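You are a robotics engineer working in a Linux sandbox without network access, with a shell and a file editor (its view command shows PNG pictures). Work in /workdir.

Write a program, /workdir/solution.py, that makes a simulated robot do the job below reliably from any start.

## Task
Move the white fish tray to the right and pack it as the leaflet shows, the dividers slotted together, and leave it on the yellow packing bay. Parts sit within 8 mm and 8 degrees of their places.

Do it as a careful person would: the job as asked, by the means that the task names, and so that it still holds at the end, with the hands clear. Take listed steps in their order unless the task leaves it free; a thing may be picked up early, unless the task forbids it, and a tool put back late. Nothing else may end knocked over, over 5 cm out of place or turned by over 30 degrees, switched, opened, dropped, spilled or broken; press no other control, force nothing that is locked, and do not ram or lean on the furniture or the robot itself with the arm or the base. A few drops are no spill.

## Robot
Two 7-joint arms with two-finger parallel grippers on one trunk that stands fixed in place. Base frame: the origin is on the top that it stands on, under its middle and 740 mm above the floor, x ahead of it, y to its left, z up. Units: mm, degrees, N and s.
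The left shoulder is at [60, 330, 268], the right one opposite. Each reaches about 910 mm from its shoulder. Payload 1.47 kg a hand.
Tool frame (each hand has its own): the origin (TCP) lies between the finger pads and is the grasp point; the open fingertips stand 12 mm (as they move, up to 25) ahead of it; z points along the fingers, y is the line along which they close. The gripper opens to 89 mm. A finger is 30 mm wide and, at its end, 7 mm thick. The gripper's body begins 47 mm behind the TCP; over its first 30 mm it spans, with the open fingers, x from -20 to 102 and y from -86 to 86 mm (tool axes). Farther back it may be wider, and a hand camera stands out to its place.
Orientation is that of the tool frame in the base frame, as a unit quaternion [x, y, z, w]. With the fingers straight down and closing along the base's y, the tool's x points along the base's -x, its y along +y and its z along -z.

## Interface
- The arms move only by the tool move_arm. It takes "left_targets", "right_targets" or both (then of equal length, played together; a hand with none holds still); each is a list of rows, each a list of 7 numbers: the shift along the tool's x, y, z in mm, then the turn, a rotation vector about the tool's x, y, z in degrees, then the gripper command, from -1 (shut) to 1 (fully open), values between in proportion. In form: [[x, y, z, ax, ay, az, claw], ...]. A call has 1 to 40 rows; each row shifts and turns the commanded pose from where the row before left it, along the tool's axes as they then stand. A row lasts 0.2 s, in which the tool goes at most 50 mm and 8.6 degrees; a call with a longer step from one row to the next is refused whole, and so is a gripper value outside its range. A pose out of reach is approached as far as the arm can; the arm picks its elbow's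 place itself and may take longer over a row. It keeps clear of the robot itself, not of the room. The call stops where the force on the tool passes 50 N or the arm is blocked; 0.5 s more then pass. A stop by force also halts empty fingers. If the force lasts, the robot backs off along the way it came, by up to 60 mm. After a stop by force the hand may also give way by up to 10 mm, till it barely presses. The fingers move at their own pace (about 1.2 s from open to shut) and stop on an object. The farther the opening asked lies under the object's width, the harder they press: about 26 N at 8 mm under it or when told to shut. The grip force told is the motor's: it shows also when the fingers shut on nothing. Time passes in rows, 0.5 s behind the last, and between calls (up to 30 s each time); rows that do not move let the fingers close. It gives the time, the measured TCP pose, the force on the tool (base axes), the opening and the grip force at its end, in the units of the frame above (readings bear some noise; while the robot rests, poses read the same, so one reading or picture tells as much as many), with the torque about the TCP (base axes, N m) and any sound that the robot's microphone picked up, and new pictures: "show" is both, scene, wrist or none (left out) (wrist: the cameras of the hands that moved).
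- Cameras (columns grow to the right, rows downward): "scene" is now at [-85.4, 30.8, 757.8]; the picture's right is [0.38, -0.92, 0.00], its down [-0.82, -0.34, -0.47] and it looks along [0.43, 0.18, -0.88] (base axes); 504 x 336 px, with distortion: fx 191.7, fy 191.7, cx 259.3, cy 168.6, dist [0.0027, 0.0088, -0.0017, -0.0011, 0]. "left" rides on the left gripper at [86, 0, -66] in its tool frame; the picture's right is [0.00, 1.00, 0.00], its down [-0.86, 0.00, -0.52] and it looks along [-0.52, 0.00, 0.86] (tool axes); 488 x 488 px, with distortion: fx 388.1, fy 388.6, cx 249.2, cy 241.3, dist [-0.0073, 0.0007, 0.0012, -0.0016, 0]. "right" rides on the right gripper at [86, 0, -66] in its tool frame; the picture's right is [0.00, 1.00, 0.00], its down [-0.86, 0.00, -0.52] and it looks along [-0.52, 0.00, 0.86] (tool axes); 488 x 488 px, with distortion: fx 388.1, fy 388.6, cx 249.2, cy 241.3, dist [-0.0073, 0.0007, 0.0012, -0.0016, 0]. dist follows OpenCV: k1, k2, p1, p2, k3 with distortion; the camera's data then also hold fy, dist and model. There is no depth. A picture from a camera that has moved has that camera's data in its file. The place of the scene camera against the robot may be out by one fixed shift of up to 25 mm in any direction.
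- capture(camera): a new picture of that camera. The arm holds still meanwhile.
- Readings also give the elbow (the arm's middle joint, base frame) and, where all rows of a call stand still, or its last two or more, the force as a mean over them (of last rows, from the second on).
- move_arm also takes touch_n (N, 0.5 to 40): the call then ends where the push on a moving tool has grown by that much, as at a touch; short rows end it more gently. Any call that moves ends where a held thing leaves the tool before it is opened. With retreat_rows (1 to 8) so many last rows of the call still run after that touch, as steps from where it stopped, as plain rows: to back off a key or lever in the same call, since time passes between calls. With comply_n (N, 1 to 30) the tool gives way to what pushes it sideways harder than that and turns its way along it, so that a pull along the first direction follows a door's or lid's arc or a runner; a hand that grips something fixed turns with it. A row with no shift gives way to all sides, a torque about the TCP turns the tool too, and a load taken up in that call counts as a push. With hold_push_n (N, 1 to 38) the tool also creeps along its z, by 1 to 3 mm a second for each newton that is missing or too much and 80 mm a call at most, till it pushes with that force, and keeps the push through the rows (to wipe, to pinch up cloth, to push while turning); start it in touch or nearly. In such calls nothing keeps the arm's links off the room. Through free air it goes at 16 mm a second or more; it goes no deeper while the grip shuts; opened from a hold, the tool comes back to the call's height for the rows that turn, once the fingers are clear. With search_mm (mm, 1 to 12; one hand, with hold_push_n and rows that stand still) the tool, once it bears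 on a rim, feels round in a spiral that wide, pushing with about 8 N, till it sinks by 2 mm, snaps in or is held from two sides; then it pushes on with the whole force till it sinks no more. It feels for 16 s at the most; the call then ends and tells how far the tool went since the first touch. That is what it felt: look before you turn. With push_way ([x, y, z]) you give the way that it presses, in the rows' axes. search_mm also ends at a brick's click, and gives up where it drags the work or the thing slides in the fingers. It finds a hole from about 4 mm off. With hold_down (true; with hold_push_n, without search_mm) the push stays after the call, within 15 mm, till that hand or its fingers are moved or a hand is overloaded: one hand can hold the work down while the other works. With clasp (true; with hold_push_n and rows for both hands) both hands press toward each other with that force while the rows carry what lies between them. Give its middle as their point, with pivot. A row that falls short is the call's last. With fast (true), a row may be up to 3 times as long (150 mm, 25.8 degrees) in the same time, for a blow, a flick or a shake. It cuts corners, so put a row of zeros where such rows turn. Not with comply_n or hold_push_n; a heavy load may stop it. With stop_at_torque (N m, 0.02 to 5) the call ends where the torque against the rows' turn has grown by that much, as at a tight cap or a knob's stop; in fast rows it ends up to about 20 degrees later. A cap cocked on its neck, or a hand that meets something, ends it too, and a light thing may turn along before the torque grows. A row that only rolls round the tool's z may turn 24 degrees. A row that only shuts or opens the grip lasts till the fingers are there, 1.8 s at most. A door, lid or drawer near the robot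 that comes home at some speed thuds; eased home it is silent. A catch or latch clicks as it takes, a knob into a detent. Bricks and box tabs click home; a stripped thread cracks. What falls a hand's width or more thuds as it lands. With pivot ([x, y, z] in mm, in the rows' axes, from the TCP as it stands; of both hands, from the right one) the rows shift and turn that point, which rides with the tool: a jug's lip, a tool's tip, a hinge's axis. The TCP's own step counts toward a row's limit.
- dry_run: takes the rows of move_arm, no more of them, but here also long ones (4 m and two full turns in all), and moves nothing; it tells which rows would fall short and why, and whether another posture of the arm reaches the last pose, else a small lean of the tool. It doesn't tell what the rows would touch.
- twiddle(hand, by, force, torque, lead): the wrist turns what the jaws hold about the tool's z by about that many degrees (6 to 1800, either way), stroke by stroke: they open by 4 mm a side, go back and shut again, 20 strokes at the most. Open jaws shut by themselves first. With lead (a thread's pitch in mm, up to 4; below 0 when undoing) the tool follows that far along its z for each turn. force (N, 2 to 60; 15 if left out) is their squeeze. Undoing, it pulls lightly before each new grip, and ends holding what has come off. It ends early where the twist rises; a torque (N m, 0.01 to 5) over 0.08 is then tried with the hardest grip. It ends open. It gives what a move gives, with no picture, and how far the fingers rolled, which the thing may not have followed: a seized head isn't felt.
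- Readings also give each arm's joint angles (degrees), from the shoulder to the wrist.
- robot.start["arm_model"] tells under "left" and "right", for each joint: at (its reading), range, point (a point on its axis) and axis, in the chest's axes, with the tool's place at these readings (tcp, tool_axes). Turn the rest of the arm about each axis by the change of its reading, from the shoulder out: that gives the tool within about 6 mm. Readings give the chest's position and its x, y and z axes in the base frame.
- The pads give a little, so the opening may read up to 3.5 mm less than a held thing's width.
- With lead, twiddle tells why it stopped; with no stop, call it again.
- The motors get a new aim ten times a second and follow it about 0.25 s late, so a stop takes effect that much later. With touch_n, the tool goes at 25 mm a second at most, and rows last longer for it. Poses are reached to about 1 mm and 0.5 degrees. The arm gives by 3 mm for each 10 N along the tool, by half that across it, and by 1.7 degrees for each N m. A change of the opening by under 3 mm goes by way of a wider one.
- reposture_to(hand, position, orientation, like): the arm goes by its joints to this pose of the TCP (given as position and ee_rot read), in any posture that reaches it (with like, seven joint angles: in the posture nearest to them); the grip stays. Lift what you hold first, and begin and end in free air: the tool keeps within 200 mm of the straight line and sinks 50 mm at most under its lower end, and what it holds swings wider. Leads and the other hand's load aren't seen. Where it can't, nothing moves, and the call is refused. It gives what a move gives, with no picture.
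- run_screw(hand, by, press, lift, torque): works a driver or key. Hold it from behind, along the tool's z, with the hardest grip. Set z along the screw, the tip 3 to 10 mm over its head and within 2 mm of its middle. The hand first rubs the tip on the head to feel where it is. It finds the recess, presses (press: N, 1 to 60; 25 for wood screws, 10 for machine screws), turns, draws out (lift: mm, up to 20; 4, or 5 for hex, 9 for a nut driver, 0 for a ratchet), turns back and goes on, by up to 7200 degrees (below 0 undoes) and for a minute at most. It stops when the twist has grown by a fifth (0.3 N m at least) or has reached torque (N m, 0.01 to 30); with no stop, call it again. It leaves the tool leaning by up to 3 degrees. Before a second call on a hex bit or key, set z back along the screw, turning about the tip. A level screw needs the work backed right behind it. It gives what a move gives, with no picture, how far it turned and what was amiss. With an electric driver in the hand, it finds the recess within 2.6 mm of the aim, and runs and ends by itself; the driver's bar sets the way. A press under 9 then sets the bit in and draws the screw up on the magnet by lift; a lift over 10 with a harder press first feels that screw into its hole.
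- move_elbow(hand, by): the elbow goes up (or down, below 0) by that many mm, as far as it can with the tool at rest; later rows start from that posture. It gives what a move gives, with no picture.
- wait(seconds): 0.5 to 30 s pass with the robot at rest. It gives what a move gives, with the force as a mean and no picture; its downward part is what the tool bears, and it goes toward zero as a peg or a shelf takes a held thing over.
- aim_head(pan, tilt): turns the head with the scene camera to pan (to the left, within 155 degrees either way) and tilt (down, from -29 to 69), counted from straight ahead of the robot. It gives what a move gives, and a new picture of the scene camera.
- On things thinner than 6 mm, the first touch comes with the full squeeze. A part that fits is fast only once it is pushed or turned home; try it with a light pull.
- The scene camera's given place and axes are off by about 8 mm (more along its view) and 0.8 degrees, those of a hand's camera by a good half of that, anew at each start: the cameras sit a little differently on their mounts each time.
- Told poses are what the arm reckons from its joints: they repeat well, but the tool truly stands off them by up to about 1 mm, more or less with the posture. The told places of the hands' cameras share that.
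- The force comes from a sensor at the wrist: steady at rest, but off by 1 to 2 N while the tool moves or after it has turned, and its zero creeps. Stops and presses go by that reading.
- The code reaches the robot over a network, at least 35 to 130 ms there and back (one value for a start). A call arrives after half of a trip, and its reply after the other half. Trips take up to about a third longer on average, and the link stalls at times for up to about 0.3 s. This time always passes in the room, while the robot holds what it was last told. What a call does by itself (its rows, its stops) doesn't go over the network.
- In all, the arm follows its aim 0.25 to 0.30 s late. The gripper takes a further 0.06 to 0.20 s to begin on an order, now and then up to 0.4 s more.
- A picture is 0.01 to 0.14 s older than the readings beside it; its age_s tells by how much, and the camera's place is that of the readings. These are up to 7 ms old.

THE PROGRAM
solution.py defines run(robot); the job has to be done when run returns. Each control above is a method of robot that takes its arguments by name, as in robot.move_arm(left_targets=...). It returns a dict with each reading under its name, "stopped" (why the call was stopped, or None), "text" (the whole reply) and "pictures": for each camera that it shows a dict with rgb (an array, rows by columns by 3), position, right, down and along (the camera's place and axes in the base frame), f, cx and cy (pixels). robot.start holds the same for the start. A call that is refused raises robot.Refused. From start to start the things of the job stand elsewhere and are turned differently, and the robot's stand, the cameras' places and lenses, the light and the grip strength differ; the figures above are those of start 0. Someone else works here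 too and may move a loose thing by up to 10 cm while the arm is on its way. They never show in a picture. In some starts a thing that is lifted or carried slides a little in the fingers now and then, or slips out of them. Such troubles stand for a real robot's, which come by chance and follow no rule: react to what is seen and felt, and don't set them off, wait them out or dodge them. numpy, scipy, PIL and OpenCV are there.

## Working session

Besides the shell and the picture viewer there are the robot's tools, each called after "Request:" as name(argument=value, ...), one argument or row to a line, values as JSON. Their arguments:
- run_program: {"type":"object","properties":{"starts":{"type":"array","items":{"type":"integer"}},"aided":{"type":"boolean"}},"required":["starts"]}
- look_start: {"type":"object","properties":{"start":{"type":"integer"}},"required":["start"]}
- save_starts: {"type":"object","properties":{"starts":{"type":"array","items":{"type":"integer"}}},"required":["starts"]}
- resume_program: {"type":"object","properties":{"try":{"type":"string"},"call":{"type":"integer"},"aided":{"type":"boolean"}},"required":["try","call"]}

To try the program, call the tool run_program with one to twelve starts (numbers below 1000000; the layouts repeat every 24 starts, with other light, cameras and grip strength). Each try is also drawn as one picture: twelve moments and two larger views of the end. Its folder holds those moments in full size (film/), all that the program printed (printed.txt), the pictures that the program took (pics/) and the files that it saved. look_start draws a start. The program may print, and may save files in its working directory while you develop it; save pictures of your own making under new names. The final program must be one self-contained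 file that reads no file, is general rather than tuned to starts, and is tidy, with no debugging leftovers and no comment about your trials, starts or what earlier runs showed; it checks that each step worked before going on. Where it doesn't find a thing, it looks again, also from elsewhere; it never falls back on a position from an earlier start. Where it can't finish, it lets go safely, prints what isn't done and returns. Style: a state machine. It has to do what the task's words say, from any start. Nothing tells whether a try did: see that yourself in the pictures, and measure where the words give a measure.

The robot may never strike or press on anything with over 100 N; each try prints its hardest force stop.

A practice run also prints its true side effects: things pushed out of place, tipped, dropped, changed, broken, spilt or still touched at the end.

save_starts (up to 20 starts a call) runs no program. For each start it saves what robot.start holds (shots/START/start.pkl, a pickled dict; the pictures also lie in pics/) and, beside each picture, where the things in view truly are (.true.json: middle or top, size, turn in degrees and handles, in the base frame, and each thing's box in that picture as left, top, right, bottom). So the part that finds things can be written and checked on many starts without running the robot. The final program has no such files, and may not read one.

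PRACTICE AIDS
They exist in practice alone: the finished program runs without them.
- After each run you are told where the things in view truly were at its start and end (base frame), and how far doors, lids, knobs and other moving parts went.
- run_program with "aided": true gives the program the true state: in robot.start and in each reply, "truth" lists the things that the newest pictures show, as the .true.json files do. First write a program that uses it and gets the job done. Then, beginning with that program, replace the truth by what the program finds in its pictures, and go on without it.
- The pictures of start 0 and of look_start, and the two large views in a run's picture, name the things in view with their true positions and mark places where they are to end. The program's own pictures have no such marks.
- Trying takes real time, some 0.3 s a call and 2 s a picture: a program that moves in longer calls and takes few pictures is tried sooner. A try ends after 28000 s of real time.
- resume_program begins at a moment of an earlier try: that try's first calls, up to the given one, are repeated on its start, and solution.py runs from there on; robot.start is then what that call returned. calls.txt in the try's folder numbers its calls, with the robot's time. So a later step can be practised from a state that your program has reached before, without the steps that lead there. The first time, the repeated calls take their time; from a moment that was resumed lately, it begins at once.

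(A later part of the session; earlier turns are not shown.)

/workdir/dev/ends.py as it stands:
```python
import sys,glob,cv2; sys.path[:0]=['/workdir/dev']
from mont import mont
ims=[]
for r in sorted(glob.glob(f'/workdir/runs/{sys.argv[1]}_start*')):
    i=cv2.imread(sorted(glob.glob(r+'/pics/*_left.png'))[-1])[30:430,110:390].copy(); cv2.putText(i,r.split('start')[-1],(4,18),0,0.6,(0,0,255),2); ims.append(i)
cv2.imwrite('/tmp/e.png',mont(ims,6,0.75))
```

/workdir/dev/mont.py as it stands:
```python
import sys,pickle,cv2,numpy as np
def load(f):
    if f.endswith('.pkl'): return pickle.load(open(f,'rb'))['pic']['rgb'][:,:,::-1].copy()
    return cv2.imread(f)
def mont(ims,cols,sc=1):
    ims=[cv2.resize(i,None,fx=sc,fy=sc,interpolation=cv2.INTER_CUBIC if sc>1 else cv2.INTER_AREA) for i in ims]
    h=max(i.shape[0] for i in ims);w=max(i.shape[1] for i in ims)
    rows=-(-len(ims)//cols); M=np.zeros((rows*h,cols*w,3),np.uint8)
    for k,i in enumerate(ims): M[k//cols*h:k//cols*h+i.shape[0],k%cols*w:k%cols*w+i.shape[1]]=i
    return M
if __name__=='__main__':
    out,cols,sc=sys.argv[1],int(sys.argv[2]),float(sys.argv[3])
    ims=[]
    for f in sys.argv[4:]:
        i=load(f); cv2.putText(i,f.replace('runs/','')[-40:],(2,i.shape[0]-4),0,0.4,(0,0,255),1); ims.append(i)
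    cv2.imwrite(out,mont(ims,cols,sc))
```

Request:
run_program(
  starts=[516,517,518,519,520,521,522,523,524,525,526,527],
)

```text
start 516: the program ran to its end; ended at 417 s after 240 calls; force stops 0; side effects: none; picture: runs/042_start516/film.png
truly, at the start (base frame, mm): yellow packing bay top [315.0, 275.0, 0.0], turned 90.0 degrees; white fish tray middle [293.0, -19.0, 55.0], turned -169.0 degrees; long divider middle [335.0, 471.0, 41.0], turned -180.0 degrees; short divider middle [335.0, 505.0, 41.0], turned -180.0 degrees; short divider middle [335.0, 539.0, 41.0], turned -180.0 degrees; salmon portion middle [466.0, 613.0, 15.0], turned -175.0 degrees; cod portion middle [343.0, 712.0, 15.0], turned -176.0 degrees; small ice pack middle [481.0, 733.0, 12.0], turned 176.0 degrees; salmon portion middle [197.0, 598.0, 15.0], turned -172.0 degrees; cod portion middle [326.0, 625.0, 15.0], turned -176.0 degrees; small ice pack middle [196.0, 708.0, 12.0], turned -173.0 degrees; leaflet middle [17.0, 610.0, 133.0], turned 93.0 degrees
truly, at the end (base frame, mm): white fish tray middle [343.0, 277.0, 55.0], turned -180.0 degrees; long divider middle [341.0, 277.0, 56.0], turned 180.0 degrees; short divider middle [400.0, 276.0, 56.0], turned -90.0 degrees; short divider middle [282.0, 277.0, 56.0], turned -90.0 degrees; salmon portion middle [459.0, 220.0, 36.0], turned 180.0 degrees; cod portion middle [223.0, 220.0, 36.0], turned 180.0 degrees; small ice pack middle [344.0, 332.0, 33.0], turned -179.0 degrees; salmon portion middle [224.0, 332.0, 36.0], turned -180.0 degrees; cod portion middle [459.0, 332.0, 36.0], turned 180.0 degrees; small ice pack middle [342.0, 219.0, 33.0], turned -180.0 degrees

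start 517: the program ran to its end; ended at 459 s after 262 calls; force stops 0; side effects: none; picture: runs/042_start517/film.png
truly, at the start (base frame, mm): yellow packing bay top [315.0, 275.0, 0.0], turned 90.0 degrees; white fish tray middle [306.0, 72.0, 55.0], turned 178.0 degrees; long divider middle [335.0, 471.0, 41.0], turned -180.0 degrees; short divider middle [335.0, 505.0, 41.0], turned -180.0 degrees; short divider middle [335.0, 539.0, 41.0], turned -180.0 degrees; salmon portion middle [464.0, 610.0, 15.0], turned 173.0 degrees; cod portion middle [316.0, 701.0, 15.0], turned -180.0 degrees; small ice pack middle [468.0, 724.0, 12.0], turned 154.0 degrees; salmon portion middle [194.0, 608.0, 15.0], turned -168.0 degrees; cod portion middle [347.0, 602.0, 15.0], turned -179.0 degrees; small ice pack middle [200.0, 715.0, 12.0], turned -180.0 degrees; leaflet middle [-9.0, 652.0, 133.0], turned 94.0 degrees
truly, at the end (base frame, mm): yellow packing bay top [315.0, 275.0, 0.0], turned 90.0 degrees; white fish tray middle [344.0, 277.0, 55.0], turned 180.0 degrees; long divider middle [342.0, 279.0, 56.0], turned 180.0 degrees; short divider middle [401.0, 279.0, 56.0], turned -90.0 degrees; short divider middle [283.0, 280.0, 56.0], turned -90.0 degrees; salmon portion middle [461.0, 221.0, 36.0], turned -180.0 degrees; cod portion middle [225.0, 220.0, 36.0], turned 179.0 degrees; small ice pack middle [346.0, 333.0, 33.0], turned -180.0 degrees; salmon portion middle [226.0, 336.0, 36.0], turned -178.0 degrees; cod portion middle [462.0, 333.0, 36.0], turned -180.0 degrees; small ice pack middle [346.0, 217.0, 33.0], turned -180.0 degrees
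pick: stopped in row 2 (left hand): the held thing left the tool; the commanded pose is now the measured one

start 518: the program ran to its end; ended at 499 s after 260 calls; force stops 0; side effects: none; picture: runs/042_start518/film.png
truly, at the start (base frame, mm): yellow packing bay top [365.0, 225.0, 0.0], turned 90.0 degrees; white fish tray middle [320.0, -47.0, 55.0], turned 161.0 degrees; long divider middle [385.0, 421.0, 41.0], turned -180.0 degrees; short divider middle [385.0, 455.0, 41.0], turned -180.0 degrees; short divider middle [385.0, 489.0, 41.0], turned -180.0 degrees; salmon portion middle [511.0, 561.0, 15.0], turned 176.0 degrees; cod portion middle [383.0, 676.0, 15.0], turned -147.0 degrees; small ice pack middle [530.0, 672.0, 12.0], turned 168.0 degrees; salmon portion middle [253.0, 552.0, 15.0], turned -178.0 degrees; cod portion middle [380.0, 560.0, 15.0], turned -177.0 degrees; small ice pack middle [248.0, 644.0, 12.0], turned 174.0 degrees; leaflet middle [62.0, 615.0, 133.0], turned 84.0 degrees
truly, at the end (base frame, mm): yellow packing bay top [365.0, 225.0, 0.0], turned 90.0 degrees; white fish tray middle [365.0, 226.0, 55.0], turned -180.0 degrees; long divider middle [366.0, 227.0, 56.0], turned 180.0 degrees; short divider middle [424.0, 227.0, 56.0], turned -90.0 degrees; short divider middle [307.0, 228.0, 56.0], turned -90.0 degrees; salmon portion middle [482.0, 170.0, 36.0], turned -180.0 degrees; cod portion middle [249.0, 171.0, 36.0], turned -178.0 degrees; small ice pack middle [365.0, 283.0, 33.0], turned -177.0 degrees; salmon portion middle [249.0, 282.0, 36.0], turned -179.0 degrees; cod portion middle [482.0, 283.0, 36.0], turned -180.0 degrees; small ice pack middle [365.0, 170.0, 33.0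], turned -179.0 degrees
pick: stopped in row 4 (left hand): the held thing left the tool; the commanded pose is now the measured one

start 519: the program ran to its end; ended at 421 s after 238 calls; force stops 0; side effects: none; picture: runs/042_start519/film.png
truly, at the start (base frame, mm): yellow packing bay top [315.0, 275.0, 0.0], turned 90.0 degrees; white fish tray middle [302.0, 22.0, 55.0], turned 178.0 degrees; long divider middle [335.0, 471.0, 41.0], turned -180.0 degrees; short divider middle [335.0, 505.0, 41.0], turned -180.0 degrees; short divider middle [335.0, 539.0, 41.0], turned -180.0 degrees; salmon portion middle [477.0, 612.0, 15.0], turned -170.0 degrees; cod portion middle [331.0, 736.0, 15.0], turned 171.0 degrees; small ice pack middle [480.0, 722.0, 12.0], turned 165.0 degrees; salmon portion middle [208.0, 612.0, 15.0], turned 178.0 degrees; cod portion middle [331.0, 629.0, 15.0], turned -179.0 degrees; small ice pack middle [211.0, 707.0, 12.0], turned 178.0 degrees; leaflet middle [12.0, 647.0, 133.0], turned 83.0 degrees
truly, at the end (base frame, mm): yellow packing bay top [315.0, 275.0, 0.0], turned 90.0 degrees; white fish tray middle [343.0, 277.0, 55.0], turned 180.0 degrees; long divider middle [342.0, 278.0, 56.0], turned -180.0 degrees; short divider middle [401.0, 278.0, 56.0], turned -90.0 degrees; short divider middle [283.0, 278.0, 56.0], turned -90.0 degrees; salmon portion middle [459.0, 219.0, 36.0], turned -179.0 degrees; cod portion middle [225.0, 221.0, 36.0], turned 180.0 degrees; small ice pack middle [343.0, 334.0, 33.0], turned -179.0 degrees; salmon portion middle [225.0, 335.0, 36.0], turned -178.0 degrees; cod portion middle [461.0, 332.0, 36.0], turned -180.0 degrees; small ice pack middle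 [345.0, 221.0, 33.0], turned -180.0 degrees

start 520: the program ran to its end; ended at 428 s after 240 calls; force stops 0; side effects: none; picture: runs/042_start520/film.png
truly, at the start (base frame, mm): yellow packing bay top [365.0, 275.0, 0.0], turned 90.0 degrees; white fish tray middle [318.0, -27.0, 55.0], turned 159.0 degrees; long divider middle [385.0, 471.0, 41.0], turned -180.0 degrees; short divider middle [385.0, 505.0, 41.0], turned -180.0 degrees; short divider middle [385.0, 539.0, 41.0], turned -180.0 degrees; salmon portion middle [528.0, 616.0, 15.0], turned -180.0 degrees; cod portion middle [393.0, 700.0, 15.0], turned -178.0 degrees; small ice pack middle [519.0, 726.0, 12.0], turned 174.0 degrees; salmon portion middle [229.0, 600.0, 15.0], turned -171.0 degrees; cod portion middle [376.0, 622.0, 15.0], turned -176.0 degrees; small ice pack middle [210.0, 696.0, 12.0], turned 174.0 degrees; leaflet middle [33.0, 662.0, 133.0], turned 88.0 degrees
truly, at the end (base frame, mm): yellow packing bay top [365.0, 275.0, 0.0], turned 90.0 degrees; white fish tray middle [366.0, 277.0, 55.0], turned 180.0 degrees; long divider middle [366.0, 278.0, 56.0], turned -180.0 degrees; short divider middle [424.0, 278.0, 56.0], turned -90.0 degrees; short divider middle [307.0, 278.0, 56.0], turned -90.0 degrees; salmon portion middle [482.0, 222.0, 36.0], turned -180.0 degrees; cod portion middle [248.0, 222.0, 36.0], turned 179.0 degrees; small ice pack middle [366.0, 335.0, 33.0], turned 179.0 degrees; salmon portion middle [250.0, 335.0, 36.0], turned -180.0 degrees; cod portion middle [483.0, 334.0, 36.0], turned -179.0 degrees; small ice pack middle [363.0, 222.0, 33.0], turned -180.0 degrees

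start 521: the program ran to its end; ended at 449 s after 261 calls; force stops 0; side effects: none; picture: runs/042_start521/film.png
truly, at the start (base frame, mm): yellow packing bay top [365.0, 275.0, 0.0], turned 90.0 degrees; white fish tray middle [287.0, 24.0, 55.0], turned 173.0 degrees; long divider middle [401.0, 448.0, 35.0], turned -173.0 degrees; short divider middle [385.0, 505.0, 41.0], turned -180.0 degrees; short divider middle [385.0, 539.0, 41.0], turned -180.0 degrees; salmon portion middle [515.0, 602.0, 15.0], turned 155.0 degrees; cod portion middle [372.0, 736.0, 15.0], turned 169.0 degrees; small ice pack middle [508.0, 714.0, 12.0], turned -180.0 degrees; salmon portion middle [250.0, 607.0, 15.0], turned -175.0 degrees; cod portion middle [390.0, 609.0, 15.0], turned -179.0 degrees; small ice pack middle [224.0, 696.0, 12.0], turned 176.0 degrees; leaflet middle [56.0, 672.0, 133.0], turned 91.0 degrees
truly, at the end (base frame, mm): yellow packing bay top [365.0, 275.0, 0.0], turned 90.0 degrees; white fish tray middle [365.0, 276.0, 55.0], turned -180.0 degrees; long divider middle [366.0, 275.0, 56.0], turned -180.0 degrees; short divider middle [424.0, 275.0, 56.0], turned -90.0 degrees; short divider middle [307.0, 275.0, 56.0], turned -90.0 degrees; salmon portion middle [482.0, 221.0, 36.0], turned 180.0 degrees; cod portion middle [247.0, 218.0, 36.0], turned 180.0 degrees; small ice pack middle [365.0, 332.0, 33.0], turned -179.0 degrees; salmon portion middle [247.0, 331.0, 36.0], turned 179.0 degrees; cod portion middle [481.0, 333.0, 36.0], turned 180.0 degrees; small ice pack middle [365.0, 219.0, 33.0], turned -180.0 degrees

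start 522: the program ran to its end; ended at 453 s after 259 calls; force stops 0; side effects: none; picture: runs/042_start522/film.png
truly, at the start (base frame, mm): yellow packing bay top [315.0, 275.0, 0.0], turned 90.0 degrees; white fish tray middle [297.0, -68.0, 55.0], turned 170.0 degrees; long divider middle [338.0, 454.0, 35.0], turned -179.0 degrees; short divider middle [335.0, 505.0, 41.0], turned -180.0 degrees; short divider middle [335.0, 539.0, 41.0], turned -180.0 degrees; salmon portion middle [478.0, 616.0, 15.0], turned -180.0 degrees; cod portion middle [321.0, 698.0, 15.0], turned 175.0 degrees; small ice pack middle [463.0, 709.0, 12.0], turned 163.0 degrees; salmon portion middle [199.0, 609.0, 15.0], turned -167.0 degrees; cod portion middle [357.0, 605.0, 15.0], turned 180.0 degrees; leaflet middle [6.0, 632.0, 133.0], turned 86.0 degrees
truly, at the end (base frame, mm): yellow packing bay top [315.0, 275.0, 0.0], turned 90.0 degrees; white fish tray middle [343.0, 277.0, 55.0], turned 180.0 degrees; long divider middle [342.0, 278.0, 56.0], turned -180.0 degrees; short divider middle [401.0, 278.0, 56.0], turned -90.0 degrees; short divider middle [283.0, 278.0, 56.0], turned -90.0 degrees; salmon portion middle [460.0, 221.0, 36.0], turned -179.0 degrees; cod portion middle [225.0, 220.0, 36.0], turned 180.0 degrees; small ice pack middle [342.0, 221.0, 33.0], turned 180.0 degrees; salmon portion middle [226.0, 332.0, 36.0], turned 180.0 degrees; cod portion middle [459.0, 334.0, 36.0], turned -180.0 degrees; small ice pack middle [343.0, 333.0, 33.0], turned 180.0 degrees

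start 523: the program ran to its end; ended at 490 s after 267 calls; force stops 0; side effects: none; picture: runs/042_start523/film.png
truly, at the start (base frame, mm): yellow packing bay top [315.0, 275.0, 0.0], turned 90.0 degrees; white fish tray middle [286.0, -24.0, 55.0], turned -174.0 degrees; long divider middle [335.0, 471.0, 41.0], turned -180.0 degrees; short divider middle [335.0, 505.0, 41.0], turned -180.0 degrees; short divider middle [335.0, 539.0, 41.0], turned -180.0 degrees; salmon portion middle [457.0, 608.0, 15.0], turned 169.0 degrees; cod portion middle [336.0, 716.0, 15.0], turned -173.0 degrees; small ice pack middle [480.0, 704.0, 12.0], turned 180.0 degrees; salmon portion middle [162.0, 620.0, 15.0], turned 177.0 degrees; cod portion middle [335.0, 624.0, 15.0], turned -175.0 degrees; small ice pack middle [194.0, 733.0, 12.0], turned -179.0 degrees; leaflet middle [-12.0, 633.0, 133.0], turned 87.0 degrees
truly, at the end (base frame, mm): yellow packing bay top [315.0, 275.0, 0.0], turned 90.0 degrees; white fish tray middle [341.0, 277.0, 55.0], turned -180.0 degrees; long divider middle [341.0, 278.0, 56.0], turned -179.0 degrees; short divider middle [400.0, 279.0, 56.0], turned -89.0 degrees; short divider middle [282.0, 278.0, 56.0], turned -90.0 degrees; salmon portion middle [459.0, 221.0, 36.0], turned -179.0 degrees; cod portion middle [225.0, 220.0, 36.0], turned 179.0 degrees; small ice pack middle [341.0, 220.0, 33.0], turned -180.0 degrees; salmon portion middle [224.0, 331.0, 36.0], turned -179.0 degrees; cod portion middle [459.0, 335.0, 36.0], turned -180.0 degrees; small ice pack middle [339.0, 334.0, 33.0], turned -179.0 degrees
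lay_in: stopped in row 3 (left hand): the held thing left the tool; the commanded pose is now the measured one

start 524: the program ran to its end; ended at 453 s after 242 calls; force stops 0; side effects: none; picture: runs/042_start524/film.png
truly, at the start (base frame, mm): yellow packing bay top [315.0, 275.0, 0.0], turned 90.0 degrees; white fish tray middle [286.0, -63.0, 55.0], turned 167.0 degrees; long divider middle [335.0, 471.0, 41.0], turned -180.0 degrees; short divider middle [335.0, 505.0, 41.0], turned -180.0 degrees; short divider middle [335.0, 539.0, 41.0], turned -180.0 degrees; salmon portion middle [465.0, 594.0, 15.0], turned 170.0 degrees; cod portion middle [319.0, 697.0, 15.0], turned 167.0 degrees; small ice pack middle [457.0, 724.0, 12.0], turned -167.0 degrees; salmon portion middle [200.0, 610.0, 15.0], turned -177.0 degrees; cod portion middle [329.0, 611.0, 15.0], turned 176.0 degrees; small ice pack middle [194.0, 716.0, 12.0], turned -180.0 degrees; leaflet middle [16.0, 652.0, 133.0], turned 94.0 degrees
truly, at the end (base frame, mm): yellow packing bay top [315.0, 275.0, 0.0], turned 90.0 degrees; white fish tray middle [343.0, 276.0, 55.0], turned -180.0 degrees; long divider middle [342.0, 278.0, 56.0], turned -180.0 degrees; short divider middle [401.0, 278.0, 56.0], turned -90.0 degrees; short divider middle [284.0, 279.0, 56.0], turned -90.0 degrees; salmon portion middle [460.0, 221.0, 36.0], turned -180.0 degrees; cod portion middle [225.0, 221.0, 36.0], turned -180.0 degrees; small ice pack middle [342.0, 221.0, 33.0], turned -179.0 degrees; salmon portion middle [224.0, 334.0, 36.0], turned -180.0 degrees; cod portion middle [459.0, 333.0, 36.0], turned -180.0 degrees; small ice pack middle [342.0, 334.0,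 33.0], turned -180.0 degrees

start 525: the program ran to its end; ended at 490 s after 283 calls; force stops 0; side effects: none; picture: runs/042_start525/film.png
truly, at the start (base frame, mm): yellow packing bay top [315.0, 275.0, 0.0], turned 90.0 degrees; white fish tray middle [306.0, -8.0, 55.0], turned -178.0 degrees; long divider middle [329.0, 456.0, 35.0], turned 179.0 degrees; short divider middle [335.0, 505.0, 41.0], turned -180.0 degrees; short divider middle [335.0, 539.0, 41.0], turned -180.0 degrees; salmon portion middle [492.0, 594.0, 15.0], turned 175.0 degrees; cod portion middle [336.0, 730.0, 15.0], turned -167.0 degrees; small ice pack middle [478.0, 729.0, 12.0], turned -178.0 degrees; salmon portion middle [212.0, 607.0, 15.0], turned -178.0 degrees; cod portion middle [348.0, 616.0, 15.0], turned 177.0 degrees; small ice pack middle [210.0, 697.0, 12.0], turned 176.0 degrees; leaflet middle [35.0, 634.0, 133.0], turned 91.0 degrees
truly, at the end (base frame, mm): yellow packing bay top [315.0, 275.0, 0.0], turned 90.0 degrees; white fish tray middle [343.0, 277.0, 55.0], turned 180.0 degrees; long divider middle [342.0, 278.0, 56.0], turned 180.0 degrees; short divider middle [401.0, 278.0, 56.0], turned -90.0 degrees; short divider middle [283.0, 278.0, 56.0], turned -90.0 degrees; salmon portion middle [460.0, 219.0, 36.0], turned 179.0 degrees; cod portion middle [225.0, 222.0, 36.0], turned -180.0 degrees; small ice pack middle [345.0, 334.0, 33.0], turned 180.0 degrees; salmon portion middle [226.0, 333.0, 36.0], turned -180.0 degrees; cod portion middle [461.0, 334.0, 36.0], turned -179.0 degrees; small ice pack middle [342.0, 220.0, 33.0], turned 177.0 degrees

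start 526: the program ran to its end; ended at 459 s after 258 calls; force stops 0; side effects: none; picture: runs/042_start526/film.png
truly, at the start (base frame, mm): yellow packing bay top [315.0, 275.0, 0.0], turned 90.0 degrees; white fish tray middle [336.0, 43.0, 55.0], turned 178.0 degrees; long divider middle [345.0, 451.0, 35.0], turned -176.0 degrees; short divider middle [335.0, 505.0, 41.0], turned -180.0 degrees; short divider middle [335.0, 539.0, 41.0], turned -180.0 degrees; salmon portion middle [487.0, 600.0, 15.0], turned 168.0 degrees; cod portion middle [340.0, 716.0, 15.0], turned 166.0 degrees; small ice pack middle [487.0, 705.0, 12.0], turned 173.0 degrees; salmon portion middle [207.0, 618.0, 15.0], turned -178.0 degrees; cod portion middle [357.0, 615.0, 15.0], turned -174.0 degrees; small ice pack middle [209.0, 737.0, 12.0], turned -161.0 degrees; leaflet middle [35.0, 636.0, 133.0], turned 90.0 degrees
truly, at the end (base frame, mm): yellow packing bay top [315.0, 275.0, 0.0], turned 90.0 degrees; white fish tray middle [343.0, 276.0, 55.0], turned 180.0 degrees; long divider middle [343.0, 278.0, 56.0], turned -180.0 degrees; short divider middle [401.0, 278.0, 56.0], turned -90.0 degrees; short divider middle [284.0, 278.0, 56.0], turned -90.0 degrees; salmon portion middle [460.0, 219.0, 36.0], turned -180.0 degrees; cod portion middle [226.0, 220.0, 36.0], turned 179.0 degrees; small ice pack middle [344.0, 219.0, 33.0], turned -180.0 degrees; salmon portion middle [226.0, 333.0, 36.0], turned -180.0 degrees; cod portion middle [462.0, 332.0, 36.0], turned -179.0 degrees; small ice pack middle [344.0, 333.0, 33.0], turned -180.0 degrees

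start 527: the program ran to its end; ended at 1065 s after 544 calls; force stops 0; side effects: none; picture: runs/042_start527/film.png
truly, at the start (base frame, mm): yellow packing bay top [365.0, 275.0, 0.0], turned 90.0 degrees; white fish tray middle [293.0, -87.0, 55.0], turned 179.0 degrees; long divider middle [385.0, 471.0, 41.0], turned -180.0 degrees; short divider middle [385.0, 505.0, 41.0], turned -180.0 degrees; short divider middle [385.0, 539.0, 41.0], turned -180.0 degrees; salmon portion middle [512.0, 606.0, 15.0], turned 179.0 degrees; cod portion middle [391.0, 721.0, 15.0], turned -178.0 degrees; small ice pack middle [522.0, 732.0, 12.0], turned 174.0 degrees; salmon portion middle [250.0, 595.0, 15.0], turned -175.0 degrees; cod portion middle [389.0, 629.0, 15.0], turned -170.0 degrees; small ice pack middle [270.0, 732.0, 12.0], turned 176.0 degrees; leaflet middle [73.0, 628.0, 133.0], turned 92.0 degrees
truly, at the end (base frame, mm): yellow packing bay top [365.0, 275.0, 0.0], turned 90.0 degrees; white fish tray middle [367.0, 276.0, 55.0], turned 179.0 degrees; long divider middle [367.0, 278.0, 56.0], turned 180.0 degrees; short divider middle [308.0, 278.0, 56.0], turned -90.0 degrees; short divider middle [425.0, 277.0, 56.0], turned -90.0 degrees; salmon portion middle [486.0, 222.0, 36.0], turned -179.0 degrees; cod portion middle [484.0, 334.0, 36.0], turned -179.0 degrees; small ice pack middle [367.0, 336.0, 33.0], turned 180.0 degrees; salmon portion middle [251.0, 338.0, 36.0], turned 179.0 degrees; cod portion middle [249.0, 222.0, 36.0], turned 179.0 degrees; small ice pack middle [366.0, 222.0, 33.0], turned 180.0 degrees
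pick: the part has slipped out of the fingers
recover: stopped in row 2 (left hand): the held thing left the tool; the commanded pose is now the measured one
pick: the fingers have no room beside the salmon portion
lay_in: stopped in row 15 (left hand): the held thing left the tool; the commanded pose is now the measured one
```

```bash
cd /workdir && cmp solution.py /tmp/final_c.py && wc -l solution.py && python3 dev/ends.py 042; ls
```

```text
1174 solution.py
__pycache__
dev
lg.sh
mk.sh
pics
runs
shots
solution.py
src
src_v1
src_v2
start0
tab.py
```

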